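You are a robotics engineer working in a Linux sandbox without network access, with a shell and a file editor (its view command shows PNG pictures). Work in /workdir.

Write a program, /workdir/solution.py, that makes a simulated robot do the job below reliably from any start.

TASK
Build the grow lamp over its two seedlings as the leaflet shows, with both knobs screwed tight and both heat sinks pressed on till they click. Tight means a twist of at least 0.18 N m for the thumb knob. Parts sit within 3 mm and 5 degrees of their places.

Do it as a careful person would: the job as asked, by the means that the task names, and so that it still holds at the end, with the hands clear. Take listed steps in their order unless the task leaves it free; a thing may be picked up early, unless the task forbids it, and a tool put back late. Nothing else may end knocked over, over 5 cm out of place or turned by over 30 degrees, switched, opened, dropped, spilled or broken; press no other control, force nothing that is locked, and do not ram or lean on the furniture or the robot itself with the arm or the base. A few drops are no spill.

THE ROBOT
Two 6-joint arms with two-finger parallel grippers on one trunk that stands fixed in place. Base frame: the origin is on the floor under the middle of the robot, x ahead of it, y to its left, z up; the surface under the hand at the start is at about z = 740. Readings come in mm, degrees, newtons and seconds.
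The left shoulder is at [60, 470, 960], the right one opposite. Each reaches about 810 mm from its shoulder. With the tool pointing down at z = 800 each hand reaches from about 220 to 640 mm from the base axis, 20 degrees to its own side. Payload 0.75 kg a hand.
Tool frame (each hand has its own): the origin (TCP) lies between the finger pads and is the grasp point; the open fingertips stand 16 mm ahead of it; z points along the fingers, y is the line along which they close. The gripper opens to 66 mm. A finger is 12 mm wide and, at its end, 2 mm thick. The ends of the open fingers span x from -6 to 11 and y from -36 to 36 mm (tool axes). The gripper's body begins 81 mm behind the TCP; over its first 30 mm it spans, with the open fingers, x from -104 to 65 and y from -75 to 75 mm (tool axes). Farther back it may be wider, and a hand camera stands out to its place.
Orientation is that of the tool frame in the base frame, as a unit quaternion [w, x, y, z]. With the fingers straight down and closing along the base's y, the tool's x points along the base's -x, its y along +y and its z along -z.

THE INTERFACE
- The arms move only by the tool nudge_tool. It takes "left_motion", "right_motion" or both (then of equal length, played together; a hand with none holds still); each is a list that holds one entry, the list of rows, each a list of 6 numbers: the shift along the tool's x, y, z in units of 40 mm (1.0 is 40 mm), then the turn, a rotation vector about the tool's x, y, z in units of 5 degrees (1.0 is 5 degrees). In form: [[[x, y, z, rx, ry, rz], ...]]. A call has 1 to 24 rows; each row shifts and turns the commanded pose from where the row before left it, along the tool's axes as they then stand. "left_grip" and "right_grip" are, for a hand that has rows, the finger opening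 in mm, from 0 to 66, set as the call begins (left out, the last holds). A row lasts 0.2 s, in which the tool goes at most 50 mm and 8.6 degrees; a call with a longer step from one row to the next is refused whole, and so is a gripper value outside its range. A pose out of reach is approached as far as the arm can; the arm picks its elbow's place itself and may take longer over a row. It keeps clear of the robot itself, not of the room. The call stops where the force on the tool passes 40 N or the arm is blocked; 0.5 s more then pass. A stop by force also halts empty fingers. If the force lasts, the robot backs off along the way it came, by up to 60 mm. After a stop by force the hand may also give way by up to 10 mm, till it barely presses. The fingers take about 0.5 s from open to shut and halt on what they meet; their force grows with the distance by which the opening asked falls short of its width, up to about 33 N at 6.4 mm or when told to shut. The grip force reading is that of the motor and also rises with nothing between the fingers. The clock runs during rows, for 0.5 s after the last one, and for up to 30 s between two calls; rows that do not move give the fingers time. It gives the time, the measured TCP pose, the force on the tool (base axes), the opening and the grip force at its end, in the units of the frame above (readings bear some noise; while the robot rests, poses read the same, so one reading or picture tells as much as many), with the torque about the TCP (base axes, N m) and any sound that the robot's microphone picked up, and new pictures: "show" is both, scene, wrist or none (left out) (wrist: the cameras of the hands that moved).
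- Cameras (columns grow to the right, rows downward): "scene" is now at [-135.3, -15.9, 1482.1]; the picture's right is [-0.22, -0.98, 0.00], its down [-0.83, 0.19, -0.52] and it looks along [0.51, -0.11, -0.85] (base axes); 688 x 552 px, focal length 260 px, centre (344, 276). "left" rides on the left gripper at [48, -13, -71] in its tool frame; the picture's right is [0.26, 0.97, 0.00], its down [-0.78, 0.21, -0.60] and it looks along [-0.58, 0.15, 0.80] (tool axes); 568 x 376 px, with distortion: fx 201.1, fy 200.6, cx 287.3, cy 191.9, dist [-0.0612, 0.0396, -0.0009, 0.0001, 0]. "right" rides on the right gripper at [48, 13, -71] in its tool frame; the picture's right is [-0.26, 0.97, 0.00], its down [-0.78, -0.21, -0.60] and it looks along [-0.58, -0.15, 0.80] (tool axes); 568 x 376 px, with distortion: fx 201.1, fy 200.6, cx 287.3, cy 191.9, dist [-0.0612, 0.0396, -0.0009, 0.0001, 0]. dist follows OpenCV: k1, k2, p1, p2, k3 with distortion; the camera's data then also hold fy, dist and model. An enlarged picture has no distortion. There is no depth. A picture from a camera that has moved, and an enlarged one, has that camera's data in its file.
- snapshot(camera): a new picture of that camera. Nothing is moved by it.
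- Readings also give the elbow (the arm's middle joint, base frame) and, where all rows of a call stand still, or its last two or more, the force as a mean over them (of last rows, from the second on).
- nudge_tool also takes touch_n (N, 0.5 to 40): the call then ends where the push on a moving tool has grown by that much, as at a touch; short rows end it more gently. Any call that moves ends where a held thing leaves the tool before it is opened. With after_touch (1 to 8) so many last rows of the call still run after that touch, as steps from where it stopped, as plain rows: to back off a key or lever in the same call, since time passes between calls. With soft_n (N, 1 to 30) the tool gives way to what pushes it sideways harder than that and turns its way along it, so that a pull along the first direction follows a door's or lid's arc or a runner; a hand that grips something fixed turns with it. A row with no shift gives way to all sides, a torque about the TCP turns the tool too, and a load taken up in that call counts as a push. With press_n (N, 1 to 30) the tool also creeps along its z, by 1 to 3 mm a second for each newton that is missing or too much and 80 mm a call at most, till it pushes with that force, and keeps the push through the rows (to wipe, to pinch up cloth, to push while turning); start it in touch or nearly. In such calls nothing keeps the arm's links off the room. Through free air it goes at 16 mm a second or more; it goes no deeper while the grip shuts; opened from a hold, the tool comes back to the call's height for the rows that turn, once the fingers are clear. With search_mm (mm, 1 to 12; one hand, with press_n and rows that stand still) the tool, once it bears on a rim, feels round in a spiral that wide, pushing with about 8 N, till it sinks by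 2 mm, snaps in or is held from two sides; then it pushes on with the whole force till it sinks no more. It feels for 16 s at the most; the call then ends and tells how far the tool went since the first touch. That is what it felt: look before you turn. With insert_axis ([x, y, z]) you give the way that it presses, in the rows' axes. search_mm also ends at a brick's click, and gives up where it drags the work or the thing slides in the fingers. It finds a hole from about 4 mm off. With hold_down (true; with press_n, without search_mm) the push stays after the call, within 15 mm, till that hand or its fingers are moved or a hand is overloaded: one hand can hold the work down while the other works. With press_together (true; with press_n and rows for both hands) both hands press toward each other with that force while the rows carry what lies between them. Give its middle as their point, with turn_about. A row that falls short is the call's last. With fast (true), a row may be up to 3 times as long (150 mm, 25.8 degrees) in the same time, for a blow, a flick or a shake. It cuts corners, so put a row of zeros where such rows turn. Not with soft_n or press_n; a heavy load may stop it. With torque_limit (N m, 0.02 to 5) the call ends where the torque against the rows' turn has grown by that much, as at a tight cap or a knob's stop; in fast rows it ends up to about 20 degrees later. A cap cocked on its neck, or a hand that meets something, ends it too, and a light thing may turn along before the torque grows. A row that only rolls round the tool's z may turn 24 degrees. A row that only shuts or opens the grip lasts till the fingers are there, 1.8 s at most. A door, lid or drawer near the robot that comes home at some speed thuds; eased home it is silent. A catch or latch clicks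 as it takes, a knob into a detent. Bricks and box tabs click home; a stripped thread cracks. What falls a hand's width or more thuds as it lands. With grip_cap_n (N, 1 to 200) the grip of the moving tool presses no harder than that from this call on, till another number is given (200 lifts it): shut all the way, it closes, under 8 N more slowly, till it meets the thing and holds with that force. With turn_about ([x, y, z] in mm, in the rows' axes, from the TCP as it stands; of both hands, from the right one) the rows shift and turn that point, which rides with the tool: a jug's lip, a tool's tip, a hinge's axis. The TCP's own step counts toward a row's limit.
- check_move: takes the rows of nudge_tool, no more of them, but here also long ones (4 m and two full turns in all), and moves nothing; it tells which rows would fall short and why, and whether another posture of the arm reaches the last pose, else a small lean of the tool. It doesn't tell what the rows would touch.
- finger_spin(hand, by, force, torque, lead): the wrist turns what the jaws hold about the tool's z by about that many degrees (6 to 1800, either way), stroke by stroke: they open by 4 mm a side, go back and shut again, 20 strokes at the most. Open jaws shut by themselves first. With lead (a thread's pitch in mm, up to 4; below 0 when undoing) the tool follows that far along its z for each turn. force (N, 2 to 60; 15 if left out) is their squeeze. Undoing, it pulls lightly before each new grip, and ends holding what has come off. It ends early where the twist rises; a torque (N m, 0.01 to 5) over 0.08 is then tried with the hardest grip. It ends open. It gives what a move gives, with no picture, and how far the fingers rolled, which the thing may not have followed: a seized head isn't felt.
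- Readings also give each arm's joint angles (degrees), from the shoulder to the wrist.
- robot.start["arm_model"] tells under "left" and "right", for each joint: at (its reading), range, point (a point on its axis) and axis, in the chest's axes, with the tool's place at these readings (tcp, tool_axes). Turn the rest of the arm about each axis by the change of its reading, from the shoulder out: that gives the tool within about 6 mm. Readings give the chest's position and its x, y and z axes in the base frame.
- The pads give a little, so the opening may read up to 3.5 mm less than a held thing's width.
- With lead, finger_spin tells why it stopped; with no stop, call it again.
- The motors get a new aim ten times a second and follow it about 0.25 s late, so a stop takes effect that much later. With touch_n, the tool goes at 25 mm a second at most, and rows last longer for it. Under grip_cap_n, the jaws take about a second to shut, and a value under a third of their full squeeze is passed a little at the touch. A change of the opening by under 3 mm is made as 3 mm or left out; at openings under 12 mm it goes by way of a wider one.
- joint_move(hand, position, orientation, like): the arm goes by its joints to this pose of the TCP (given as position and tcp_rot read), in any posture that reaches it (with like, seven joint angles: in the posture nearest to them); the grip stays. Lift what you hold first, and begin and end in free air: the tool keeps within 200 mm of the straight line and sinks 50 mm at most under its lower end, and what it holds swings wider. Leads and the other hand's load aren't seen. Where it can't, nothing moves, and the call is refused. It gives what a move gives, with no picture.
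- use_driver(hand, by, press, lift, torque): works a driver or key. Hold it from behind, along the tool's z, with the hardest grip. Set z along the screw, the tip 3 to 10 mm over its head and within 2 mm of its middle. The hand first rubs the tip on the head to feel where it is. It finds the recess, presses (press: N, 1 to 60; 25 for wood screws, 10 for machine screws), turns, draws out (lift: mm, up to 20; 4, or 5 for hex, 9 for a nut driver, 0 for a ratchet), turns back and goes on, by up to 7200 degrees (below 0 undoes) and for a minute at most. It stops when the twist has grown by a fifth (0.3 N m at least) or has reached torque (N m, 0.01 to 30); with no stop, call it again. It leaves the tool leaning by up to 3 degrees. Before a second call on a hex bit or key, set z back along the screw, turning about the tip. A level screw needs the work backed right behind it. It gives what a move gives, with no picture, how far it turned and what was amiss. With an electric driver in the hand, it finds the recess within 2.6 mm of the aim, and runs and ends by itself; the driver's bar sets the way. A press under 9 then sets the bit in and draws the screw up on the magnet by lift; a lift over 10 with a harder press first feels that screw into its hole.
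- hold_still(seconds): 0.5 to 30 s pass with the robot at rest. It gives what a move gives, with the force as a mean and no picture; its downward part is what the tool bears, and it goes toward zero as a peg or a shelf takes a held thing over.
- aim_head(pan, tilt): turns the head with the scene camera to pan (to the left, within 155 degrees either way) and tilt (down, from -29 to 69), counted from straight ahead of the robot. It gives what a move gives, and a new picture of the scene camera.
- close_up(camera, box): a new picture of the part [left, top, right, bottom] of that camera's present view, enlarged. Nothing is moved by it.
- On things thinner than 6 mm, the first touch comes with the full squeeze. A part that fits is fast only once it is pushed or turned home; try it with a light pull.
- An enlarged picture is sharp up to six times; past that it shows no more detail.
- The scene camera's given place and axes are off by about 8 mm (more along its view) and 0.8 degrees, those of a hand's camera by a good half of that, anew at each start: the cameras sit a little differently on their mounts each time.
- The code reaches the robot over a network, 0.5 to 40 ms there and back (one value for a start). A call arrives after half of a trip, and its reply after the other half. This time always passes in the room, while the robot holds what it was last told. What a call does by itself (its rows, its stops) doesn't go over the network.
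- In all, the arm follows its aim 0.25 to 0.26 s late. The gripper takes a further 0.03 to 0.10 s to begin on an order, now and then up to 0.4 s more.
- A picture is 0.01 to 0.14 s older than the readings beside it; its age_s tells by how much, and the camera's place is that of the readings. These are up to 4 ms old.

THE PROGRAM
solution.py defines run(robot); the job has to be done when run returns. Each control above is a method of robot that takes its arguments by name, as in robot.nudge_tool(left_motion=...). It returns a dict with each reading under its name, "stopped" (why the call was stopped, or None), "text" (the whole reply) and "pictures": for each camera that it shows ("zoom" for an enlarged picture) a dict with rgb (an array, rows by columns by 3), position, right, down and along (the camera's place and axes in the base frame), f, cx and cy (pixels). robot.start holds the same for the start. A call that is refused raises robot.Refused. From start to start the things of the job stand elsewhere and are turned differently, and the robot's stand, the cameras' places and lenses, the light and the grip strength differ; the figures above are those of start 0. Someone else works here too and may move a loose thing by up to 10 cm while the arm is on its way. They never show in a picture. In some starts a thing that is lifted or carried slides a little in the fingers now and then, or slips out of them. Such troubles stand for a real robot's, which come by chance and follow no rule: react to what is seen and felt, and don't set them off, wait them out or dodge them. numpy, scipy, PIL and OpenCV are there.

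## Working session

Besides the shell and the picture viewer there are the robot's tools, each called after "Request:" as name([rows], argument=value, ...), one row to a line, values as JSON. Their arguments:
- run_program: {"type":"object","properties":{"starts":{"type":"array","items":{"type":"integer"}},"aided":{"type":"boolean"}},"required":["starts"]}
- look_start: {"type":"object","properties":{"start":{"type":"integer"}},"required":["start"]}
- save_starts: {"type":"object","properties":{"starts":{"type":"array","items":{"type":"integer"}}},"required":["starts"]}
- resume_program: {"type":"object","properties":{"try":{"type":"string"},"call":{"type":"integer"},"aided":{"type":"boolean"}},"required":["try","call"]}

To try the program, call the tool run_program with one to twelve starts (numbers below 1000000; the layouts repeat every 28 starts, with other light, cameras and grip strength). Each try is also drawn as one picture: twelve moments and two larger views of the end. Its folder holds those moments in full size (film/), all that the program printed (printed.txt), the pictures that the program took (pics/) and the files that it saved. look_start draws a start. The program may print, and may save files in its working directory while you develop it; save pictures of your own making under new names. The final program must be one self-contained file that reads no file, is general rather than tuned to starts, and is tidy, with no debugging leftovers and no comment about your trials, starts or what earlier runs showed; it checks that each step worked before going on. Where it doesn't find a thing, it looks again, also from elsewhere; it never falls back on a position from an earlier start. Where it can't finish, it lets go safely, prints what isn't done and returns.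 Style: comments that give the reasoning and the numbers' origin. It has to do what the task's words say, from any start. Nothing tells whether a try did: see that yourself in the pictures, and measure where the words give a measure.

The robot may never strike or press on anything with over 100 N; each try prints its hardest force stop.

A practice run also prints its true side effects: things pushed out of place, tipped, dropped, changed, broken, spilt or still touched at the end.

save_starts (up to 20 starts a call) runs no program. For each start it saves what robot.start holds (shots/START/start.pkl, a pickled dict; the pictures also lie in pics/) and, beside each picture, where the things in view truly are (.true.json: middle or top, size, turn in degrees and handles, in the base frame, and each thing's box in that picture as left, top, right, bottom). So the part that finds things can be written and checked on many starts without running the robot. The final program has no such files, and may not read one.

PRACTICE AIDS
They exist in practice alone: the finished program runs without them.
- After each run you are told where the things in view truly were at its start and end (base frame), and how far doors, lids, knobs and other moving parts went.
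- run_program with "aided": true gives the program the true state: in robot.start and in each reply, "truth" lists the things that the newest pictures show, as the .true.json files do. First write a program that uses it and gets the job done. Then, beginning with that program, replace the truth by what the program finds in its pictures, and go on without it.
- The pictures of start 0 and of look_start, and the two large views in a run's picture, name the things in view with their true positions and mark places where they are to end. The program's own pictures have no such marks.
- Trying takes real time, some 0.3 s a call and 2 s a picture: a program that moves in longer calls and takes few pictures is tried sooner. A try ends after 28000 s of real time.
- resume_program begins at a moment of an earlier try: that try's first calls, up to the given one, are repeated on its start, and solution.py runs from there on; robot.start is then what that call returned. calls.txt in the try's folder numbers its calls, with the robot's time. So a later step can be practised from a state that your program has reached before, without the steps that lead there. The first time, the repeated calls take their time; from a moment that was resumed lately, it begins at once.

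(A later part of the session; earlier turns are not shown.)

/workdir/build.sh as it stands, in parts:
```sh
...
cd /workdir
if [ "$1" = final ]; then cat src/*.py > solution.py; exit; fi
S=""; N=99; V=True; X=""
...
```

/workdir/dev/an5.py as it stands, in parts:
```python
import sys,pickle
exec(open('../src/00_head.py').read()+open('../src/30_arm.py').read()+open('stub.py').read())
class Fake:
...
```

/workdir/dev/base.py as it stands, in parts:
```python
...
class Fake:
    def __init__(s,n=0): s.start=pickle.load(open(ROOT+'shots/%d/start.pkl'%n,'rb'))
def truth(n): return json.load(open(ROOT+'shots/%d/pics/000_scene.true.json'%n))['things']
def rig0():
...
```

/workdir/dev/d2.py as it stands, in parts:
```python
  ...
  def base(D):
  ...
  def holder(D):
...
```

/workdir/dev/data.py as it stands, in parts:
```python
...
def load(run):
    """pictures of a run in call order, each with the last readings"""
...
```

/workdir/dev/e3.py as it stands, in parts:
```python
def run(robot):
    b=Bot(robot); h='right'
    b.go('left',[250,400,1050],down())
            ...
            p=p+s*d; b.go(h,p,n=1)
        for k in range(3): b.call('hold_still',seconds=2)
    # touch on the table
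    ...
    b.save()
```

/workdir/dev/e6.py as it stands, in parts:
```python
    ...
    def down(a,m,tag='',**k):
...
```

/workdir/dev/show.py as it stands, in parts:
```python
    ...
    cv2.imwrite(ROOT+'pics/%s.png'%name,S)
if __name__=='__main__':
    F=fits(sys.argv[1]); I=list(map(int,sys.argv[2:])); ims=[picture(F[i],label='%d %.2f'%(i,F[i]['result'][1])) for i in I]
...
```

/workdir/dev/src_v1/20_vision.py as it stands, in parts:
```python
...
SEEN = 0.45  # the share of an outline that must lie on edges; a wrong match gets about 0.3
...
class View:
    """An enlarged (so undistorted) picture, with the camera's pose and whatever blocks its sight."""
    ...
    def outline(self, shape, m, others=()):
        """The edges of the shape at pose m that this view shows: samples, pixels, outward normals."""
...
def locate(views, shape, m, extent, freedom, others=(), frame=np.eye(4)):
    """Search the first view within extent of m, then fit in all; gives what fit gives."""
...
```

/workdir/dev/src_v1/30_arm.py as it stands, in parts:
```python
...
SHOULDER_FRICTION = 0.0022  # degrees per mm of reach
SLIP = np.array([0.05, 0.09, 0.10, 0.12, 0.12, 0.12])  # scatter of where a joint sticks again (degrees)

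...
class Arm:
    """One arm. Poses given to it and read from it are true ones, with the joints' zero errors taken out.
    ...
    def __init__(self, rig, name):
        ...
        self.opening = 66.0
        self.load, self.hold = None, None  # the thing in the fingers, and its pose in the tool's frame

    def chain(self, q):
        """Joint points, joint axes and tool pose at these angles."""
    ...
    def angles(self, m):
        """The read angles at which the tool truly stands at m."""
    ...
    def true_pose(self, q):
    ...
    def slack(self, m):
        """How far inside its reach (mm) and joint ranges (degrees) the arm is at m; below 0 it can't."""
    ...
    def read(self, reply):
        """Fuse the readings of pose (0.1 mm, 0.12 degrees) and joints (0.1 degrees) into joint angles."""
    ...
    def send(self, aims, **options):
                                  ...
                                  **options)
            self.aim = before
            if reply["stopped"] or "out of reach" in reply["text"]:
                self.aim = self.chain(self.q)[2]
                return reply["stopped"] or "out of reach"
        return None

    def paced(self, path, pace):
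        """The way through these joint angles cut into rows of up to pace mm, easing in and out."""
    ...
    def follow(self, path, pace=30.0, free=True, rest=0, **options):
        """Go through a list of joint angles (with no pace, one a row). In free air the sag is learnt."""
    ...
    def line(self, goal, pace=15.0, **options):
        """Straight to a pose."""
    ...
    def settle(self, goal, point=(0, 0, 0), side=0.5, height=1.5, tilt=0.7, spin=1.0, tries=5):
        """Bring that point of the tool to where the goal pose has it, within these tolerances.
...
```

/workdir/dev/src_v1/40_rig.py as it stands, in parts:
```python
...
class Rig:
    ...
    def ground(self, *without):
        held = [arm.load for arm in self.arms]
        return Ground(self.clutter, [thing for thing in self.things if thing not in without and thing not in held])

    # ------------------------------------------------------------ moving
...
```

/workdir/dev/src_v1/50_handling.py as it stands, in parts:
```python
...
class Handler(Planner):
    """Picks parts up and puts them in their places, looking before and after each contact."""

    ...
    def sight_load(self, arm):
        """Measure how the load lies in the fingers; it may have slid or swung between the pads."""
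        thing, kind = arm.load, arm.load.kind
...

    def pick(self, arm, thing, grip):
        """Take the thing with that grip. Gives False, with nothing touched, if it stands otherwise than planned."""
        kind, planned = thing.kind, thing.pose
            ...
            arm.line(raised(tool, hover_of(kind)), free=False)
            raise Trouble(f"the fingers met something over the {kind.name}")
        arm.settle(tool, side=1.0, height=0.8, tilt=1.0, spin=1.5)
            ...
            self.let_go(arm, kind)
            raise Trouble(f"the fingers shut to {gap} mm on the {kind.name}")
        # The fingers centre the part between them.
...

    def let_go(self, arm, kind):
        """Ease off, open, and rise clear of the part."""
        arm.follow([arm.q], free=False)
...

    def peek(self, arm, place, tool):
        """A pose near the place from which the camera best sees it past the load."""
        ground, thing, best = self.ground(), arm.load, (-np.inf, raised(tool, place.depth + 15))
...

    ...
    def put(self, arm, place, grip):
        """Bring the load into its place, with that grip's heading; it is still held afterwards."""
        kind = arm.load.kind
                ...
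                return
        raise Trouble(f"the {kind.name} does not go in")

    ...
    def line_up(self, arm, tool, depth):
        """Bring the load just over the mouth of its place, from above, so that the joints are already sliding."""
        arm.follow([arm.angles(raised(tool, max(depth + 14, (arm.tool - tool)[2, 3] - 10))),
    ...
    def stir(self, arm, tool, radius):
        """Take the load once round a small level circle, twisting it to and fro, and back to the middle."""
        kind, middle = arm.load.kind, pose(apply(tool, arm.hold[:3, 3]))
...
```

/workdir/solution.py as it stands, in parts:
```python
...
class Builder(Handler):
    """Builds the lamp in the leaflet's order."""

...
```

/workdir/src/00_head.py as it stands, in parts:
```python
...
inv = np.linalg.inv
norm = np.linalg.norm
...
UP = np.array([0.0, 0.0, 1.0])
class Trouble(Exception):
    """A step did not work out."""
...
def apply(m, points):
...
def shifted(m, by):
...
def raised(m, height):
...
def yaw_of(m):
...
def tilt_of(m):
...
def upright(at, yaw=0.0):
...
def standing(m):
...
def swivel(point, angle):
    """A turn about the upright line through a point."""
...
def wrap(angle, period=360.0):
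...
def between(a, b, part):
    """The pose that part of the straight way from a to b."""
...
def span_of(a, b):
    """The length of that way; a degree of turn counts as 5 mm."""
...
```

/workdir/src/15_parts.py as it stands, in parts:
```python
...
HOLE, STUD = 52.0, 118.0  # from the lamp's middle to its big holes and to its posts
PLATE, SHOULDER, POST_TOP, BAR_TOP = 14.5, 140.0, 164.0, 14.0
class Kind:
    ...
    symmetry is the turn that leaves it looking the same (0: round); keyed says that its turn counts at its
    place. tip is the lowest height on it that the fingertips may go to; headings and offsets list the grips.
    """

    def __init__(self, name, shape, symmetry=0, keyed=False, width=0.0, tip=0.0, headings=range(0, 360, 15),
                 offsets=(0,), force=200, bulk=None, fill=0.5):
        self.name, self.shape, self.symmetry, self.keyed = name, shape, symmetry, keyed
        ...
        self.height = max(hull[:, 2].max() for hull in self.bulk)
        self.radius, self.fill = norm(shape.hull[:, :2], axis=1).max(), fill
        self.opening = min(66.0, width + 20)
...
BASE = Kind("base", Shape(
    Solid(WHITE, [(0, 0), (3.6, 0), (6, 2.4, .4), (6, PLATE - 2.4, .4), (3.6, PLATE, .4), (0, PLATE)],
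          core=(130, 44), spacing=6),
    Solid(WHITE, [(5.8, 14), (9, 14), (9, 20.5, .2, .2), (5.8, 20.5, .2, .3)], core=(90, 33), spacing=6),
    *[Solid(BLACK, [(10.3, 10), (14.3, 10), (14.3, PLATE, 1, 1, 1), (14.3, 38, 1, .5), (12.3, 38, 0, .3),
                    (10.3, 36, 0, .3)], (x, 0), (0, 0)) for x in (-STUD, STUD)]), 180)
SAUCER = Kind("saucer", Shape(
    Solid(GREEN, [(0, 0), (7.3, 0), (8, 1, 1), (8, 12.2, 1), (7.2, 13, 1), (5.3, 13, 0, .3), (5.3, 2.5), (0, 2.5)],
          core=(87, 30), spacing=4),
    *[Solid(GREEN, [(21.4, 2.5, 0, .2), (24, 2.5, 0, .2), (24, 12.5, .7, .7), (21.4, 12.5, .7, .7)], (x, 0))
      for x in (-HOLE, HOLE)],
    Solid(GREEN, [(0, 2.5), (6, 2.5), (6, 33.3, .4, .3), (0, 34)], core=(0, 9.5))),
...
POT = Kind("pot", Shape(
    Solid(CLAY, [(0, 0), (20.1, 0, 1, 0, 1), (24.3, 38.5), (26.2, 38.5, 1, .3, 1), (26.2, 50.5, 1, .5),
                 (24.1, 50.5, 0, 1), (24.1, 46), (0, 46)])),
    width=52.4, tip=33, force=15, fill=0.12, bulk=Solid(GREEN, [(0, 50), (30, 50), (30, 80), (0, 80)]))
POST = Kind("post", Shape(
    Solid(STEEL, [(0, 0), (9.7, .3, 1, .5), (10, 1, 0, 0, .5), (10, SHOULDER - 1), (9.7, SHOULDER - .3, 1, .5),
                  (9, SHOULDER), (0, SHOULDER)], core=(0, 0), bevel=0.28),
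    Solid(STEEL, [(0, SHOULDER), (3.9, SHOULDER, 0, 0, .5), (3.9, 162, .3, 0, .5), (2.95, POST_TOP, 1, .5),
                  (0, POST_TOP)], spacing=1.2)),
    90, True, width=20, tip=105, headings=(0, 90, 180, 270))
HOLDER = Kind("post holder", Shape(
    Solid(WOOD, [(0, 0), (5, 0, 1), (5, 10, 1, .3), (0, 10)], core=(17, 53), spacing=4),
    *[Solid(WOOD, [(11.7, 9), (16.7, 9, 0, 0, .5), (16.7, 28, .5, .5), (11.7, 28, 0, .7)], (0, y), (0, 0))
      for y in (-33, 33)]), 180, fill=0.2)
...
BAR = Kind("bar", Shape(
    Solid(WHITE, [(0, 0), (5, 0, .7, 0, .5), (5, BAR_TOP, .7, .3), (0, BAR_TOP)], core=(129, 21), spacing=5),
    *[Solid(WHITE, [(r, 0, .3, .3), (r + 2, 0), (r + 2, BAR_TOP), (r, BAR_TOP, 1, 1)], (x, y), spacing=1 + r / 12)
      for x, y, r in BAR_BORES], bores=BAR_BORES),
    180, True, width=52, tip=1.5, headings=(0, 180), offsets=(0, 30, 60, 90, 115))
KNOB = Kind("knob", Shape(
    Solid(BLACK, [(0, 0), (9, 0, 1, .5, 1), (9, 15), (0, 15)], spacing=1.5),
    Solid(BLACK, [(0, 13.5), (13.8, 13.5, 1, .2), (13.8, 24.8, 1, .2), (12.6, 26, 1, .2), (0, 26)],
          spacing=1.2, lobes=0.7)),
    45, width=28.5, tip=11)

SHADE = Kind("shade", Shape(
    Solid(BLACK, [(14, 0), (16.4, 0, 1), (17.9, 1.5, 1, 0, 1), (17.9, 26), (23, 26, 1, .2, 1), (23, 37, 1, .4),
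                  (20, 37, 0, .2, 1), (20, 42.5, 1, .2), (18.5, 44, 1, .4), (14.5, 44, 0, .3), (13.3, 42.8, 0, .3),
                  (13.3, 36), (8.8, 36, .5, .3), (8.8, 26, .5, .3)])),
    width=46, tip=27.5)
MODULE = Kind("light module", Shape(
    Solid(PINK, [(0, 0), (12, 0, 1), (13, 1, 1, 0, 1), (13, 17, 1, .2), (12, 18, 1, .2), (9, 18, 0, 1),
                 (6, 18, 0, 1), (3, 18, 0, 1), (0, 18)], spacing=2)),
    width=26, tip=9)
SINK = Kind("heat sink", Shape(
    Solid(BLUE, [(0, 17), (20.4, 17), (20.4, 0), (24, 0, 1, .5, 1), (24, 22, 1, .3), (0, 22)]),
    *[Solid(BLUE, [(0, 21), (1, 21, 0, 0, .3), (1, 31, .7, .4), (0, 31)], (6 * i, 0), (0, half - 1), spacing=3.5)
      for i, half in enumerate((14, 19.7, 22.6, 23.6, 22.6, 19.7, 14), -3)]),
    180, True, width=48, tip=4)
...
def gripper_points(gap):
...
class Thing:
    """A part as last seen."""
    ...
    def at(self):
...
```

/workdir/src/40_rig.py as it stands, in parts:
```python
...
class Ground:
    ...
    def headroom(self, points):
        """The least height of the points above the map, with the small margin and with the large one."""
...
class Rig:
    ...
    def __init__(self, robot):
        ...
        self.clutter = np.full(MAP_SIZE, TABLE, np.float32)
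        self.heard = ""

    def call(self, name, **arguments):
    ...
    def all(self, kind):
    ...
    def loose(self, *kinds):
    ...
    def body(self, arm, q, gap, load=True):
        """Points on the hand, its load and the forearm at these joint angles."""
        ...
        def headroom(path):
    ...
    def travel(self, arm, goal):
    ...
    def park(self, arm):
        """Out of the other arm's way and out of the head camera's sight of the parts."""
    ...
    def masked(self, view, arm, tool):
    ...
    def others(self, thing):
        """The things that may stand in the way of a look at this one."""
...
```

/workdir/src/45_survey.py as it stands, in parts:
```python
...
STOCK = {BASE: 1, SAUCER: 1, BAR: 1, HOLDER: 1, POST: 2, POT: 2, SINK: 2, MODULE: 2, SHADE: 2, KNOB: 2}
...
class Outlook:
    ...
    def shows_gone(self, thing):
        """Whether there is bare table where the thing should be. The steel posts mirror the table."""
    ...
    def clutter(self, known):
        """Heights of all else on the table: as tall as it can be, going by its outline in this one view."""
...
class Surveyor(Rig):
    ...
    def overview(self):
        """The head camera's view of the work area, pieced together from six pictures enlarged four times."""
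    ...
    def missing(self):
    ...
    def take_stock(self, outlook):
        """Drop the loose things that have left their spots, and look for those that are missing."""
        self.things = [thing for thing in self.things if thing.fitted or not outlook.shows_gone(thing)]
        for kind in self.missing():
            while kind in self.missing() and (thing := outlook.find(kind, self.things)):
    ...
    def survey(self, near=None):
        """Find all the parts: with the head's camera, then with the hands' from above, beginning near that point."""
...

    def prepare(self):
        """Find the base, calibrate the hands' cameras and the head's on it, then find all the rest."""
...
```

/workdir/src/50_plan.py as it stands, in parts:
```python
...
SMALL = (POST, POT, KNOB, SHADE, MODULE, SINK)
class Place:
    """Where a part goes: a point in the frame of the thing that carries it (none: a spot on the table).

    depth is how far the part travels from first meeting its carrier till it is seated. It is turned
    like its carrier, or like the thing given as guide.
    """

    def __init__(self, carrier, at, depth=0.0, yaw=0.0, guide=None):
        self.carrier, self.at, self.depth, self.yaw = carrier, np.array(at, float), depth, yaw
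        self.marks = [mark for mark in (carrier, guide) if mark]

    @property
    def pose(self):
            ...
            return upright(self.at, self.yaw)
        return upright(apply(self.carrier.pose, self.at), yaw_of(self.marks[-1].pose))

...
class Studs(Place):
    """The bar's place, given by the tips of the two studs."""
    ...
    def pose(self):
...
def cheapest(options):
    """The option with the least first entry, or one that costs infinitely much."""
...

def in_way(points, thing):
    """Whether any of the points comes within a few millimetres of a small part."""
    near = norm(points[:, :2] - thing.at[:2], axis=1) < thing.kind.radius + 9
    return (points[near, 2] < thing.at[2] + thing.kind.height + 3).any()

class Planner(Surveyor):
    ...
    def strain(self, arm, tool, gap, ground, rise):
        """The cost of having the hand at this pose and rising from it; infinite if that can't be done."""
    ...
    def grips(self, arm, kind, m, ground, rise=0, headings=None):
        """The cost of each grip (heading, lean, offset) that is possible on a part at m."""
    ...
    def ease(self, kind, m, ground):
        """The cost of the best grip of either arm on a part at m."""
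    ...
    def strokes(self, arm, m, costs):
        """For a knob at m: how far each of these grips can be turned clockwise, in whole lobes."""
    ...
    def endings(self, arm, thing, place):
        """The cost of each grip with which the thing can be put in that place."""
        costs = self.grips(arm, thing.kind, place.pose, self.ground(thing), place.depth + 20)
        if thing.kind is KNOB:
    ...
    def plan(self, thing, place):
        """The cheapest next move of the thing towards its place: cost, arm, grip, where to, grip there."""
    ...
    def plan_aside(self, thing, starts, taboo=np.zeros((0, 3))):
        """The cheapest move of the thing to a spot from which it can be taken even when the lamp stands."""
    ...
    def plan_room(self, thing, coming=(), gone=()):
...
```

```bash
cd /workdir && python3 - <<'EOF'
import re
def sub(f,a,b,n=1):
    s=open(f).read(); assert s.count(a)>=1,(f,a); open(f,'w').write(s.replace(a,b) if n==0 else s.replace(a,b,n))
# ---- parts
sub('src/15_parts.py','''offsets=(0,), force=200, bulk=None, fill=0.5):''','''offsets=(0,), force=200, bulk=None, fill=0.5, thread=0.0):''')
sub('src/15_parts.py','''self.radius, self.fill = norm(shape.hull[:, :2], axis=1).max(), fill''','''self.radius, self.fill, self.thread = norm(shape.hull[:, :2], axis=1).max(), fill, thread''')
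sub('src/15_parts.py','''    place. tip is the lowest height on it that the fingertips may go to; headings and offsets list the grips.
''','''    place. tip is the lowest height on it that the fingertips may go to; headings and offsets list the grips.
    fill is how much of its picture must have its colour; thread how far it has to be screwed down.
''')
sub('src/15_parts.py','45, width=28.5, tip=11)','45, width=28.5, tip=11, thread=7)')
# ---- arm
sub('src/30_arm.py','''        self.load, self.hold = None, None  # the thing in the fingers, and its pose in the tool's frame
''','''        self.load = self.hold = self.clasp = None  # the thing in the fingers, its pose in the tool's frame, the grip
''')
sub('src/30_arm.py','''            self.aim = before
            if reply["stopped"] or "out of reach" in reply["text"]:
                self.aim = self.chain(self.q)[2]
                return reply["stopped"] or "out of reach"
        return None
''','''            stop = reply["stopped"] or ("out of reach" if "out of reach" in reply["text"] else None)
            self.aim = self.chain(self.q)[2] if stop else before
            if self.lost_load():
                raise Trouble(f"the {self.load.kind.name} slipped out of the fingers")
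            if stop:
                return stop
        return None

    def lost_load(self):
        return self.load is not None and self.gap < self.load.kind.width - 6
''')
sub('src/30_arm.py','''SLIP = np.array''','''STIFFNESS = np.array([43, 265, 227, 78, 37, 10.4])  # N m per radian, from the forces read while pressing
SLIP = np.array''')
# ---- plan
sub('src/50_plan.py','''    depth is how far the part travels from first meeting its carrier till it is seated. It is turned
    like its carrier, or like the thing given as guide.
    """

    def __init__(self, carrier, at, depth=0.0, yaw=0.0, guide=None):
        self.carrier, self.at, self.depth, self.yaw = carrier, np.array(at, float), depth, yaw
        self.marks = [mark for mark in (carrier, guide) if mark]
''','''    depth is how far the part travels from first meeting its carrier till it is seated, and over how much
    higher it must be to come in sideways. It is turned like its carrier, or like the thing given as guide.
    """

    def __init__(self, carrier, at, depth=0.0, over=0.0, yaw=0.0, guide=None):
        self.carrier, self.at, self.depth, self.yaw = carrier, np.array(at, float), depth, yaw
        self.clear, self.guide, self.marks = depth + over, guide or carrier, [carrier] if carrier else []
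''')
sub('src/50_plan.py','yaw_of(self.marks[-1].pose))','yaw_of(self.guide.pose))')
sub('src/50_plan.py','self.ground(thing), place.depth + 20)','self.ground(thing), place.clear + 20)')
sub('src/50_plan.py','''def in_way(points, thing):
    """Whether any of the points comes within a few millimetres of a small part."""
    near = norm(points[:, :2] - thing.at[:2], axis=1) < thing.kind.radius + 9
''','''def in_way(points, thing, margin=9.0):
    """Whether any of the points comes within that margin of a small part."""
    near = norm(points[:, :2] - thing.at[:2], axis=1) < thing.kind.radius + margin
''')
# ---- survey
sub('src/45_survey.py','''        self.things = [thing for thing in self.things if thing.fitted or not outlook.shows_gone(thing)]
''','''        held = [arm.load for arm in self.arms]
        self.things = [thing for thing in self.things if thing.fitted or thing in held or not outlook.shows_gone(thing)]
''')
sub('src/45_survey.py','''    def prepare(self):''','''    def forget(self, thing):
        """Drop a part that is not where it was. A post may have been moved together with its holder."""
        mates = self.loose(POST, HOLDER) if thing.kind is POST else []
        self.things = [other for other in self.things
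                       if other is not thing and not (other in mates and norm(other.at - thing.at) < 80)]

    def move_lamp(self, before, after):
        """One built-in part was found to have moved, so all the others have moved with it."""
        for thing in self.things:
            if thing.fitted:
                thing.pose = standing(after) @ inv(standing(before)) @ thing.pose

    def find_lamp(self):
        m, share, _ = locate([self.overview().view], BASE.shape, self.base.pose, (110, 110, 0, 0, 0, 30),
                             (5, 5, .1, .1, .1, 5))
        if share > SEEN and span_of(self.base.pose, m) > 8:
            self.move_lamp(self.base.pose, m)

    def prepare(self):''')
EOF
cat > src/55_handling.py <<'EOF'


# ---------------------------------------------------------------- picking and placing

class Handler(Planner):
    """Picks parts up and puts them in their places, looking before and after each contact."""

    def sight(self, arm, thing, sink=3.0, tilt=0.7):
        """Measure a part with the hand's camera; tells whether it stands about where it was thought to."""
        kind = thing.kind
        reach, spin = (8, 8) if thing.measured else (14, 12 if kind.radius > 40 else 90)
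        spin = min(spin, kind.symmetry / 2)
        view = self.view(arm, apply(thing.pose, kind.shape.hull), reach + 3)
        m, share, _ = locate([view], kind.shape, thing.pose, (reach, reach, sink, 0, 0, spin),
                             (5, 5, sink / 2, tilt, tilt, 5 if spin else 0.01), self.others(thing))
        if share > SEEN:
            thing.pose, thing.measured = m, True
        return share > SEEN

    def sight_load(self, arm):
        """Measure how the load lies in the fingers; it may have slid or swung between the pads."""
        thing, kind = arm.load, arm.load.kind
        view = self.view(arm, apply(thing.pose, kind.shape.hull), 5)
        m = view.tool @ arm.hold
        pads = inv(m) @ upright(apply(view.tool, (0, 0, 9)), yaw_of(view.tool))
        spin = 12 if kind in (KNOB, SINK) else 0  # these two may turn as the fingers shut
        # The fingers' gap shows that it is there, so a poorer match will do against a background of its colour.
        best = 0.7 * SEEN
        for extent in ((3, 2.5, 2, 0, 3, spin), (5, 1.5, 8, 0, 3, spin), (4, 1.5, 4, 0, 14, spin)):
            found, share, _ = locate([view], kind.shape, m, extent, (3, 2, 3, 1, 5, 3 if kind.symmetry else .01),
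                                     frame=pads)
            if share > best:
                arm.hold, best = inv(view.tool) @ found, share + 0.05
            if best > 0.7:
                break
        thing.pose = arm.tool @ arm.hold

    def sight_place(self, arm, place, kind):
        """Measure the place with the camera that measures the part, so that their errors cancel."""
        for mark in place.marks:
            hull, focus, found = apply(mark.pose, mark.kind.shape.hull), place.focus(mark), []
            frame = inv(mark.pose) @ upright(focus, yaw_of(mark.pose))
            for reach, spin in ((4, 2 * (mark.kind is BAR)), (12, 5 * mark.kind.keyed)):
                view = self.view(arm, hull[norm(hull - focus, axis=1) < kind.surround], reach + 1)
                found.append(locate([view], mark.kind.shape, mark.pose, (reach, reach, 2, 0, 0, spin),
                                    (3, 3, 1.5, .4, .4, 1 + spin if mark.kind.symmetry else .01), self.others(mark), frame))
                if found[-1][1] > SEEN + 0.1:
                    break
            m, share, _ = max(found, key=lambda match: match[1])
            if share < SEEN:
                return False
            if norm((m - mark.pose)[:2, 3]) > 6:
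                self.move_lamp(mark.pose, m)
            mark.pose = m
        return True

    def approach(self, arm, thing, tool):
        """Go over the thing and measure it. One that is not there is searched for, and False is given."""
        self.travel(arm, raised(tool, thing.kind.hover))
        if self.sight(arm, thing):
            return True
        self.forget(thing)
        self.survey(thing.at)
        return False

    def reach_down(self, arm, kind, tool):
        """From over a part down to its grip."""
        arm.line(raised(tool, kind.hover - 6))
        arm.settle(raised(tool, kind.hover - 8), side=1.5, height=4, tilt=1.5, spin=2)
        arm.line(raised(tool, 4), 10, free=False)
        if arm.tool[2, 3] > tool[2, 3] + 8:
            raise Trouble(f"the fingers met something over the {kind.name}")
        arm.settle(tool, side=1.0, height=0.8, tilt=1.0, spin=1.5)

    def shut(self, arm, kind, force):
        gap = arm.grip(0, force, 4)
        if not kind.width - 4.5 < gap < kind.width + 2:
            raise Trouble(f"the fingers shut to {gap} mm on the {kind.name}")

    def pick(self, arm, thing, grip):
        """Take the thing with that grip. Gives False, with nothing touched, if it stands otherwise than planned."""
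        kind, planned, guessed = thing.kind, thing.pose, not thing.measured
        arm.opening = kind.opening
        if not self.approach(arm, thing, standing(planned) @ kind.grip(*grip)):
            return False
        turned = wrap(yaw_of(thing.pose) - yaw_of(planned))
        if kind.keyed and abs(turned) > 6:
            return False
        tool = standing(thing.pose) @ kind.grip(grip[0] - turned * (not kind.keyed), *grip[1:])
        # The head's camera places things only to some millimetres, which is too coarse for a narrow squeeze.
        for other in self.loose(*SMALL):
            if not other.measured and in_way(apply(tool, gripper_points(kind.opening)), other, 15):
                guessed |= self.sight(arm, other)
        if guessed and self.strain(arm, tool, kind.opening, self.ground(thing), kind.hover) == np.inf:
            return False
        self.reach_down(arm, kind, tool)
        self.shut(arm, kind, kind.force)
        # The fingers centre the part between them.
        arm.load, arm.hold, arm.clasp = thing, inv(arm.tool) @ thing.pose, grip
        arm.hold[1, 3] -= apply(arm.hold, inv(thing.pose)[:3] @ np.append(tool[:3, 3], 1))[1]
        arm.line(raised(arm.tool, 30), 10, free=False)
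        return True

    def let_go(self, arm, kind):
        """Ease off, open, and rise clear of the part."""
        arm.follow([arm.q], free=False)
        arm.load = None
        arm.grip(kind.opening, rows=2)
        arm.line(raised(arm.tool, kind.hover), 12)

    def peek(self, arm, place, tool):
        """A pose near the place from which the camera best sees it past the load."""
        ground, thing, best = self.ground(), arm.load, (-np.inf, raised(tool, place.clear + 15))
        level = upright((0, 0, 0), yaw_of(tool))
        for ahead, aside, above in itertools.product((-25, 0, 25), (-50, -25, 0, 25, 50), (15, 35)):
            m = shifted(tool, apply(level, (ahead, aside, place.clear + above)))
            if arm.slack(m) < 0 or ground.headroom(self.body(arm, arm.angles(m), arm.gap))[0] < 8:
                continue
            view, seen = self.masked(View(arm.lens, m @ arm.mount), arm, m), []
            for mark in place.marks:
                edges = view.outline(mark.kind.shape, mark.pose, [(thing.kind.shape, m @ arm.hold)])[0]
                near = norm(apply(mark.pose, edges.at) - place.focus(mark), axis=1) < thing.kind.surround
                seen.append(np.log(1 + edges.weight[near].sum()))
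            best = max(best, (sum(seen) - norm([ahead, aside, above]) / 250, m), key=lambda option: option[0])
        return best[1]

    def put(self, arm, place, grip):
        """Bring the load into its place, with that grip's heading; it is still held afterwards."""
        kind = arm.load.kind
        # The load's turn at its place follows from how it lies in the fingers.
        turned = wrap(grip[0] + 180 - yaw_of(arm.tool) + yaw_of(arm.load.pose))
        turned = np.round(turned / kind.symmetry) * kind.symmetry if kind.keyed and place.carrier else turned

        def seated():
            return place.pose @ upright((0, 0, 0), turned) @ inv(arm.hold)

        for _ in range(5):
            self.travel(arm, self.peek(arm, place, seated()))
            self.sight_load(arm)
            if not self.sight_place(arm, place, kind):
                self.find_lamp()
            elif self.lower(arm, place, seated()):
                return
        raise Trouble(f"the {kind.name} does not go in")

    def line_up(self, arm, place, tool):
        """Bring the load just over the mouth of its place, from above, so that the joints are already sliding."""
        arm.follow([arm.angles(raised(tool, max(place.clear + 14, (arm.tool - tool)[2, 3] - 10))),
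                    arm.angles(raised(tool, place.depth + 10))], 15)
        arm.line(raised(tool, place.depth + 6))
        arm.settle(raised(tool, place.depth + 3), arm.hold[:3, 3], 0.5, 2, 0.7, 0.5 * arm.load.kind.per_mm, 4)

    def lower(self, arm, place, tool):
        """One try at entering the place; tells whether the load went down as far as it slides."""
        self.line_up(arm, place, tool)
        tool, depth = raised(tool, arm.load.kind.thread), place.depth - arm.load.kind.thread

        def height():
            return arm.load.at[2] - (tool @ arm.hold)[2, 3]

        if not place.carrier:
            arm.line(raised(tool, -2), 3, free=False)
            if height() > 4:
                raise Trouble("something stands on the spot that seemed bare")
            return True
        before = depth
        for level in sorted({max(depth - 6, -2), max(depth - 15, -2), -2}, reverse=True):
            arm.line(raised(tool, level), 3, free=False)
            # The joints' springs press it on with a few newtons; circling a little lets it find the opening.
            for radius in (0.8, 1.5, 2.3, None):
                if height() < max(min(2.5, 0.55 * depth), before - 0.4 * (min(before, depth) - level)):
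                    break
                if not radius:
                    arm.line(raised(arm.tool, depth + 6 - height()), 6, free=False)
                    return False
                self.stir(arm, raised(tool, level), radius)
            before = height()
        return True

    def stir(self, arm, tool, radius):
        """Take the load once round a small level circle, twisting it to and fro, and back to the middle."""
        kind, middle = arm.load.kind, pose(apply(tool, arm.hold[:3, 3]))
        twist = 0.5 * radius * kind.per_mm * kind.keyed
        path = [middle @ upright((radius * np.cos(a), radius * np.sin(a), 0), twist * np.sin(2.5 * a)) @ inv(middle) @ tool
                for a in np.linspace(0, 2.4 * np.pi, 20)]
        arm.follow([arm.angles(m) for m in [tool, *path, tool]], None, free=False)

    def sits(self, arm, thing, place):
        """Whether the part that was just let go is seen seated in its place."""
        if not self.sight(arm, thing, sink=6, tilt=3):
            self.forget(thing)
            raise Trouble(f"the {thing.kind.name} is not seen where it was put")
        # A part that looks amiss gets a second chance, with its place measured from this very pose.
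        for again in (False, True):
            if again:
                self.sight_place(arm, place, thing.kind)
            miss = inv(place.pose) @ thing.pose
            if norm(miss[:2, 3]) < 4 and miss[2, 3] < 3 and tilt_of(miss) < 3.5:
                return True
        return False
EOF
cat > src/60_job.py <<'EOF'


# ---------------------------------------------------------------- the job

PITCH = 1.2  # of the studs' thread (mm a turn)
# A knob runs free with under 0.05 N m. It must reach 0.18; from 0.4 on it would turn the lamp on the table.
SNUG, TIGHT = 0.15, 0.27


class Builder(Handler):
    """Builds the lamp in the leaflet's order."""

    def screw(self, arm, place, grip):
        """Turn the held knob down its stud, stroke by stroke; tells whether it came tight."""
        knob, tool = arm.load, arm.tool
        span = self.strokes(arm, place.pose, self.grips(arm, KNOB, place.pose, self.ground(), place.clear + 20))[grip]
        axis, turned, arm.load = apply(tool, arm.hold[:3, 3]), 0, None
        pads = apply(inv(tool), (*axis[:2], tool[2, 3] - 9))
        upright_hand = grip[1] == 0  # then only the last joint turns, and it may go fast

        def stroke(start, end):
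            """The hand at these angles of a stroke. It follows the thread, and presses till that has caught."""
            drops = np.minimum(PITCH * (turned + np.linspace(0, max(end - start, 0), 28)) / 360, KNOB.thread)
            return [raised(swivel(axis, -angle) @ tool, -drop - 2 * (turned < 300))
                    for angle, drop in zip(np.linspace(start, end, 28), drops)]

        def twist(end, force, pace, limit):
            """Grip, turn from the stroke's start, let go and come back; gives the angle turned and any stop."""
            nonlocal turned
            self.shut(arm, KNOB, force)
            stop = arm.follow([arm.angles(m) for m in stroke(0, end)], pace, free=False, torque_limit=limit)
            reached = wrap(yaw_of(tool) - yaw_of(arm.tool) - end / 2) + end / 2
            turned += reached
            arm.grip(42)
            arm.follow([arm.angles(m) for m in stroke(reached, 0)], 110 if upright_hand else 35, fast=upright_hand)
            arm.settle(stroke(0, 0)[0], pads, 1.0, 2, 1.5, 3, 2)
            return stop

        while turned < 2 * 360 * KNOB.thread / PITCH:
            if twist(span, 20, 40, SNUG) and twist(45, 26, 7, TIGHT):
                knob.pose = place.pose
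                return True
        return False

    def press(self, arm, place, grip):
        """Push the held heat sink straight down, harder and harder; tells whether it clicked."""
        seat, point = arm.tool, arm.hold[:3, 3] + arm.hold[:3, :3] @ (0, 0, 17)
        for _ in range(3):
            before, drift = arm.q, np.zeros(3)
            for force in range(12, 52, 4):
                if "click" in self.heard:
                    return True
                # The joints are springs of unlike stiffness; each is led by just what it bears under an upright force.
                joints, axes, here = arm.chain(arm.q + arm.zero)
                torques = np.cross(axes, apply(here, point) - joints) @ UP * -force / 1000
                miss = apply(here, point) - apply(seat, point)
                drift = (drift - 0.5 * miss) * (1, 1, 0) + miss * UP
                after = arm.angles(shifted(seat, drift)) + np.degrees(torques / STIFFNESS)
                if arm.follow(np.linspace(before, after, 3)[1:], None, free=False):
                    break
                before = after
        return "click" in self.heard

    def carry(self, thing, arm, grip, place, end, fasten=None):
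        """Take the thing to a place, and fasten it there if it needs that; tells whether it is there."""
        if not self.pick(arm, thing, grip):
            return False
        self.heard = ""
        self.put(arm, place, end)
        fast = not fasten or fasten(arm, place, end)
        self.let_go(arm, thing.kind)
        if not self.sits(arm, thing, place):
            return False
        if not fast:
            self.doubts.append(f"a {thing.kind.name} is in its place but not fast")
        return True

    def set_aside(self, thing, taboo=np.zeros((0, 3))):
        starts = {arm: self.grips(arm, thing.kind, thing.pose, self.ground(thing)) for arm in self.arms}
        cost, *move = self.plan_aside(thing, starts, taboo)
        if cost < np.inf:
            self.carry(thing, *move)
        return cost < np.inf

    def drag(self, bar, arm, tools):
        """Pull the bar along with the shut fingers in one of its big holes, then find it anew."""
        planned = bar.pose
        arm.opening = 0.0
        if not self.approach(arm, bar, tools[0]) or span_of(planned, bar.pose) > 8:
            return
        first, last = (shifted(m, (bar.pose - planned)[:3, 3] * (1, 1, 0)) for m in (tools[0], tools[-1]))
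        self.reach_down(arm, BAR, first)
        arm.line(last, 8, free=False)
        arm.line(between(last, first, 1 / len(tools)), 8, free=False)
        arm.line(raised(arm.tool, BAR.hover), 10, free=False)
        self.forget(bar)
        self.survey(last[:3, 3])

    def make_room(self, things, coming=(), gone=()):
        """Do the next thing that brings one of these parts within reach: set a neighbour aside, or drag it."""
        cost, *way = cheapest((*self.plan_room(thing, coming, gone), thing) for thing in things)
        if cost < np.inf:
            aside, taboo, drag, thing = way
            if not aside:
                return self.drag(thing, *drag)
            if any(self.set_aside(other, taboo) for other in sorted(aside, key=lambda other: -other.kind.height)):
                return None
        raise Trouble(f"no grip reaches the {things[0].kind.name}")

    def open_up(self):
        """Fetch one part out that the standing lamp would shut in; tells whether none is left."""
        lamp, posts = self.lamp(), self.loose(POST)
        for bar in self.loose(BAR):
            if self.ease(BAR, bar.pose, self.ground(bar, *posts, coming=lamp[:2])) == np.inf:
                self.make_room([bar], lamp[:2], posts)
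                return False
        for thing in self.loose(KNOB, SHADE, MODULE, SINK):
            now, later = (self.ease(thing.kind, thing.pose, self.ground(thing, coming=coming)) for coming in ((), lamp))
            if later > max(4.5, now + 1.5) and self.set_aside(thing):
                return False
        return True

    def fit_one(self, kind, place, fasten=None):
        """Make the next move that gets a part of this kind into the place; gives the part once it is there."""
        if not self.loose(kind):
            raise Trouble(f"no loose {kind.name} is to be seen")
        cost, *move = cheapest((*self.plan(thing, place), thing) for thing in self.loose(kind))
        if cost == np.inf:
            return self.make_room(self.loose(kind))
        arm, grip, target, end, thing = move
        if self.carry(thing, arm, grip, target, end, fasten if target is place else None) and target is place:
            thing.fitted = True
            return thing
        return None

    def recover(self):
        """After a mishap: get clear, see where everything stands, and set down what is still held."""
        self.call("hold_still", seconds=1)
        near = None
        for arm in self.arms:
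            if arm.lost_load():
                near = arm.load.at
                self.things.remove(arm.load)
                arm.load = None
            if not arm.load and 3 < arm.gap < 60:
                arm.grip(min(66, arm.gap + 12))
            if arm.slack(raised(arm.tool, 40)) > -2:
                arm.line(raised(arm.tool, 40), 10, free=False)
        self.survey(near)
        for arm in self.arms:
            if thing := arm.load:
                cost, *move = self.plan_aside(thing, {arm: {arm.clasp: 0}})
                if cost == np.inf:
                    raise Trouble(f"there is no room to set the {thing.kind.name} down")
                self.put(arm, *move[2:])
                self.let_go(arm, thing.kind)

    def persist(self, step, *arguments):
        """Repeat a step till it gives a result; a mishap is put right and the step taken up again."""
        mishaps = []
        for _ in range(25):
            try:
                if mishaps[-1:] == [None]:
                    self.recover()
                    mishaps.pop()
                if result := step(*arguments):
                    return result
            except Trouble as trouble:
                print("Mishap:", trouble)
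                mishaps = [mishap for mishap in mishaps if mishap] + [trouble, None]
                if len(mishaps) > 5:
                    raise
        raise Trouble("the same step is tried over and over")

    def mount(self, kind, place, fasten=None):
        return self.persist(self.fit_one, kind, place, fasten)

    def build(self):
        sides = (1, -1)
        saucer = self.mount(SAUCER, Place(self.base, (0, 0, PLATE), 6))
        for side in sides:
            self.mount(POT, Place(saucer, (side * HOLE, 0, 2.5), 10))
        self.persist(self.open_up)
        posts = [self.mount(POST, Place(self.base, (side * STUD, 0, PLATE), 38 - PLATE)) for side in sides]
        bar = self.mount(BAR, Studs(posts))
        for post in posts:
            self.mount(KNOB, Place(post, (0, 0, SHOULDER + BAR_TOP), POST_TOP - SHOULDER - BAR_TOP), self.screw)
        shades = [self.mount(SHADE, Place(bar, (side * HOLE, 0, -12), 26)) for side in sides]
        for shade in shades:
            self.mount(MODULE, Place(shade, (0, 0, 37), 7))
        for shade in shades:
            self.mount(SINK, Place(shade, (0, 0, 37), 7, over=11, guide=bar), self.press)

    def withdraw(self):
        """Leave the work with empty hands, well clear of it."""
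        try:
            if any(arm.load for arm in self.arms):
                self.recover()
            for arm in self.arms:
                self.park(arm)
        except Trouble as trouble:
            print("Not done: getting the hands clear;", trouble)


def run(robot):
    builder = Builder(robot)
    try:
        builder.prepare()
        builder.build()
    except (Trouble, robot.Refused) as trouble:
        print("Giving up:", trouble)
    builder.withdraw()
    undone = builder.doubts + [f"{left} x {kind.name} not fitted" for kind, count in STOCK.items() if kind is not HOLDER
                               for left in [count - sum(thing.fitted for thing in builder.all(kind))] if left]
    print("Not done: " + "; ".join(undone) if undone else "The lamp is built.")
EOF
python3 - <<'EOF'
def sub(f,a,b,n=1):
    s=open(f).read(); assert s.count(a)>=1,(f,a); open(f,'w').write(s.replace(a,b,n))
sub('/workdir/src/40_rig.py','''        self.heard = ""
''','''        self.heard, self.doubts = "", []
''')
EOF
cat dev/sv.py | head -30; grep -n "click\|sound" -r runs/01[0-7]*/out.txt | head
```

```text
exec(open('/workdir/dev/show.py').read().split("if __name__")[0])
def survey_of(n):
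    d=pickle.load(open(sorted(glob.glob(ROOT+'runs/*_start%d/survey.pkl'%n))[-1],'rb'))
    for p in d['pics']: p['rgb']=cv2.imdecode(p['rgb'],1)
    return d
NAMES={'lamp base':BASE,'pot saucer':SAUCER,'lamp bar':BAR,'square post':POST,'seedling pot':POT,'lamp shade':SHADE,'light module':MODULE,'thumb knob':KNOB,'heat sink':SINK,'post holder':HOLDER}
def true_list(d): return [Thing(NAMES[t['name']],upright((*t['centre'][:2],t['foot_top_z'][0]),t['yaw'])) for t in d['truth'] if t['name'] in NAMES]
def mosaic(pics,f=1100.):
    """the tiles pasted into one picture"""
    low=np.min([-f/p['f']*np.array([p['cx'],p['cy']]) for p in pics],0); high=np.max([f/p['f']*(np.array(p['rgb'].shape[1::-1])-[p['cx'],p['cy']]) for p in pics],0)
    rgb=np.zeros((*np.ceil(high-low).astype(int)[::-1],3),np.uint8)
    for p in pics:
        k=f/p['f']; o=-low-.5-k*(np.array([p['cx'],p['cy']])-.5)
        cv2.warpAffine(p['rgb'],np.array([[k,0,o[0]],[0,k,o[1]]]),rgb.shape[1::-1],rgb,borderMode=cv2.BORDER_TRANSPARENT)
    return dict(pics[0],rgb=rgb,f=f,cx=-low[0],cy=-low[1])
```

```bash
cd /workdir && python3 - <<'EOF'
def sub(f,a,b,n=1):
    s=open(f).read(); assert s.count(a)>=1,(f,a); open(f,'w').write(s.replace(a,b,n))
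s=open('src/60_job.py').read()
a=s.index('        mishaps = []\n'); b=s.index('        raise Trouble("the same step')
s=s[:a]+'''        mishaps, upset = 0, False
        for _ in range(25):
            try:
                if upset:
                    self.recover()
                    upset = False
                if result := step(*arguments):
                    return result
            except Trouble as trouble:
                mishaps, upset = mishaps + 1, True
                if mishaps > 4:
                    raise
                print("Mishap:", trouble)
'''+s[b:]
open('src/60_job.py','w').write(s)
EOF
cat > dev/f1.py <<'EOF'
"""Kinematic dry run of the whole job: python3 f1.py [-v] layouts..."""
import sys,pickle,glob,json,time,traceback
ROOT='/workdir/'
exec(''.join(open(f).read() for f in sorted(glob.glob(ROOT+'src/*.py'))))
np.set_printoptions(precision=1,suppress=True,linewidth=200)
NAMES={'lamp base':BASE,'pot saucer':SAUCER,'lamp bar':BAR,'square post':POST,'seedling pot':POT,'lamp shade':SHADE,'light module':MODULE,'thumb knob':KNOB,'heat sink':SINK,'post holder':HOLDER}
class Fake:
    def __init__(s,n): s.start=pickle.load(open(ROOT+'shots/%d/start.pkl'%n,'rb'))
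class S: calls=0; rows=0; out=''; turned=0; ends={}; worst=99; rng=None
def follow(a,path,pace=30.,free=True,rest=0,**o):
    rows=a.paced(path,pace) if pace else path; S.calls+=-(-len(rows)//24); S.rows+=len(rows)
    sl=min(a.slack(a.true_pose(q)) for q in rows)
    if sl<-5 and not o.get('torque_limit'): S.out+=' [slack %.0f %s]'%(sl,sys._getframe(2).f_code.co_name)
    y=yaw_of(a.tool); a.q=np.array(rows[-1])
    if a.load: a.load.pose=a.tool@a.hold
    if 'torque_limit' in o:
        S.turned+=(y-yaw_of(a.tool))%360
        if S.turned>2160: return 'torque'
def grip(a,opening,force=200,rows=1):
    a.opening=float(opening); a.gap=opening or S.kind.width-1; S.calls+=1; S.rows+=4; return a.gap
Arm.follow=follow; Arm.grip=grip
class G(Builder):
    def call(s,*a,**k): pass
    def sight(s,arm,t,**k):
        if not t.measured and S.noise: t.pose=upright(t.at+S.rng.normal(0,1,3)*(2,2,0),yaw_of(t.pose)+S.rng.normal(0,2 if t.kind.radius>40 else 8))
        t.measured=True; return True
    def sight_load(s,arm): pass
    def sight_place(s,*a): return True
    def sits(s,*a): return True
    def survey(s,near=None):
        for a in s.arms: s.park(a)
    def forget(s,t): pass
    def press(s,*a): return True
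    def drags(s,*a):
        for o in Builder.drags(s,*a): S.ends[id(o[2])]=o; yield o
    def drag(s,bar,arm,tools):
        m=S.ends[id(tools)][3]; S.out+=' drag:%s%d'%(arm.name[0],10*len(tools)-20); p=bar.pose; Builder.drag(s,bar,arm,tools); bar.pose=m; bar.measured=False
    def screw(s,arm,place,grip):
        S.turned=0; n=S.calls; r=Builder.screw(s,arm,place,grip); S.out+='/%d'%(S.calls-n); return r
    def pick(s,arm,t,grip):
        S.kind=t.kind; S.out+=' %s:%s%d'%(t.kind.name.split()[-1][:3],arm.name[0],grip[1])+('@%d'%grip[2] if grip[2] else '')
        r=Builder.pick(s,arm,t,grip); S.out+='' if r else '?'; return r
    def put(s,arm,place,grip):
        S.out+='' if place.carrier else '>'; Builder.put(s,arm,place,grip)
    def route(s,arm,goal):
        try: return Builder.route(s,arm,goal)
        except Trouble: S.fail=(s,arm,goal); pickle.dump((arm.name,arm.q,goal),open('/tmp/route.pkl','wb')); raise
    def recover(s): raise RuntimeError
def world(n,seed=0):
    g=G(Fake(n)); T=json.load(open(ROOT+'shots/%d/pics/000_scene.true.json'%n))['things']; S.rng=np.random.default_rng(seed+n); S.noise=seed>0
    g.things=[Thing(NAMES[t['name']],upright((*t['centre'][:2],t['foot_top_z'][0]),t['yaw'])) for t in T if t['name'] in NAMES]
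    g.base=B=g.all(BASE)[0]; B.fitted=True; X,Y=MAP_POINTS[...,0],MAP_POINTS[...,1]
    g.clutter[(abs(X-B.at[0]-50)<75)&(abs(Y-B.at[1]+460)<65)]=860; g.clutter[(abs(X-B.at[0]-30)<90)&(abs(Y-B.at[1]-410)<50)]=810
    g.clutter[X>B.at[0]+290]=900; g.table=X>B.at[0]-185
    if S.noise:
        for a in g.arms: a.zero=S.rng.normal(0,1,6)*(.5,.4,.4,1.5,1,1.5)
    return g
if __name__=='__main__':
  seed=int(sys.argv[1])
  for n in map(int,sys.argv[2:]):
    g=world(n,seed); S.calls=S.rows=0; S.out='%2d'%n; t0=time.time()
    if g.missing(): S.out+=' MISSING %s'%[k.name for k in g.missing()]
    try:
        for a in g.arms: g.park(a)
        g.build(); g.withdraw()
    except RuntimeError: S.out+=' XXX'
    except Exception as e: S.out+=' XXX '+(str(e) if isinstance(e,Trouble) else traceback.format_exc())
    print(S.out,'| %d calls %d rows %.0fs'%(S.calls,S.rows,time.time()-t0),flush=True)
EOF
cd dev; export OMP_NUM_THREADS=1; (timeout 500 python3 f1.py 0 0 1 2 3 4 5 6 > /tmp/a.txt 2>&1 &  timeout 500 python3 f1.py 0 14 15 16 17 18 19 20 > /tmp/b.txt 2>&1; wait); cat /tmp/a.txt /tmp/b.txt
```

```text
 0 sau:r0 pot:r10 pot:l10 pos:l0> pos:r0 pos:l20 bar:r5@90 kno:r0/50 kno:r0> kno:l0/50 sha:r0 sha:r30 mod:r0 mod:l10 sin:r0 sin:r20 | 358 calls 2954 rows 13s
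 1 MISSING ['post holder'] sau:l0 pot:l5 pot:l30 pos:l30 pos:l0 bar:l15@60 kno:r15/90 kno:r20> kno:l0/50 sha:r20 sha:r40 mod:l15 mod:l35 sin:l15 sin:r0> sin:l0 | 401 calls 3285 rows 12s
 2 MISSING ['post holder'] sau:r0 pot:r15 pot:l0 sin:r0> pos:l10> pos:r0 pos:l5 bar:l25@90 kno:r0/50 kno:r5> kno:l0/50 sha:r0 sha:r20 mod:r0 mod:l5 sin:r0 sin:l10 | 377 calls 3060 rows 19s
 3 sau:l0 pot:l0 pot:l0 pos:l15 pos:l0 bar:l10 kno:r10/105 kno:r0> kno:l0/50 sha:l10 sha:r5> sha:l5 mod:l0 mod:l0 sin:r25 sin:r15> sin:l0 | 429 calls 3456 rows 17s
 4 sau:l0 pot:l0 pot:l10 pos:l15 pos:l0 bar:l10 kno:r20/105 kno:r25> kno:l0/50 sha:r30 sha:l35 mod:l10 mod:l25 sin:l5 sin:r15> sin:l0 | 410 calls 3342 rows 15s
 5 sau:r0 pot:r0 pot:l10 pos:l0> pos:r0 pos:l5 bar:r30 kno:r0/50 kno:r15> kno:l15/90 sha:r0 sha:r30 mod:r0 mod:l20 sin:r5 sin:r25 | 398 calls 3252 rows 19s
 6 MISSING ['post holder'] sau:l0 pot:l0 pot:l0 pos:l15 pos:l5 bar:l20@115 kno:r15/105 kno:r30> kno:l0/50 sha:l0 sha:r5> sha:l0 mod:l0 mod:l35 sin:l15 sin:l25 | 410 calls 3307 rows 13s
Mishap: no grip reaches the bar
14 sau:l0 pot:l5 pot:l0 XXX | 47 calls 284 rows 2s
15 sau:l5 pot:l15 pot:l0 pos:l0> pos:r0 pos:l0 bar:l20@60 kno:r0/50 kno:r0> kno:l0/50 sha:r5 sha:r40 mod:r20 mod:l5 sin:r5 sin:r35 | 355 calls 2893 rows 14s
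16 sau:l0 pot:l5 pot:l0 pos:l30 pos:l15 bar:l25 kno:r0/50 kno:r5> kno:l0/50 sha:r15 sha:r35 mod:l15 mod:l25 sin:r15 sin:l30 | 344 calls 2805 rows 11s
17 sau:l0 pot:l15 pot:l10 pos:l40 pos:l0 bar:l15@90 kno:r0/50 kno:r20> kno:l0/50 sha:r10 sha:r35 mod:l20 mod:r35 sin:r10 sin:l20 | 343 calls 2891 rows 11s
18 sau:l5 pot:l15 pot:l0 pos:l0> pos:r0 pos:l5 bar:l30 kno:r0/50 kno:r0> kno:l0/50 sha:r10 sha:r35 mod:r10 mod:l5 sin:r10 sin:r35 | 355 calls 2901 rows 15s
19 MISSING ['post holder'] sau:r0 pot:l25 pot:l5 mod:l0> pos:l20> pos:r0 pos:l35 bar:r15@90 kno:r0/50 kno:r0> kno:l0/50 sha:r0 sha:r20 mod:r0 mod:l10 sin:r0 sin:r30 | 373 calls 3022 rows 21s
20 MISSING ['post holder'] sau:l20 pot:l25 pos:l5> pot:l25 pos:l0> drag:l130 pos:r0 pos:l0 bar:l30 kno:r10/90 kno:r20> kno:l0/50 sha:r15 sha:r35 mod:r15 mod:l10 sin:r15 sin:r35 | 418 calls 3411 rows 22s
```

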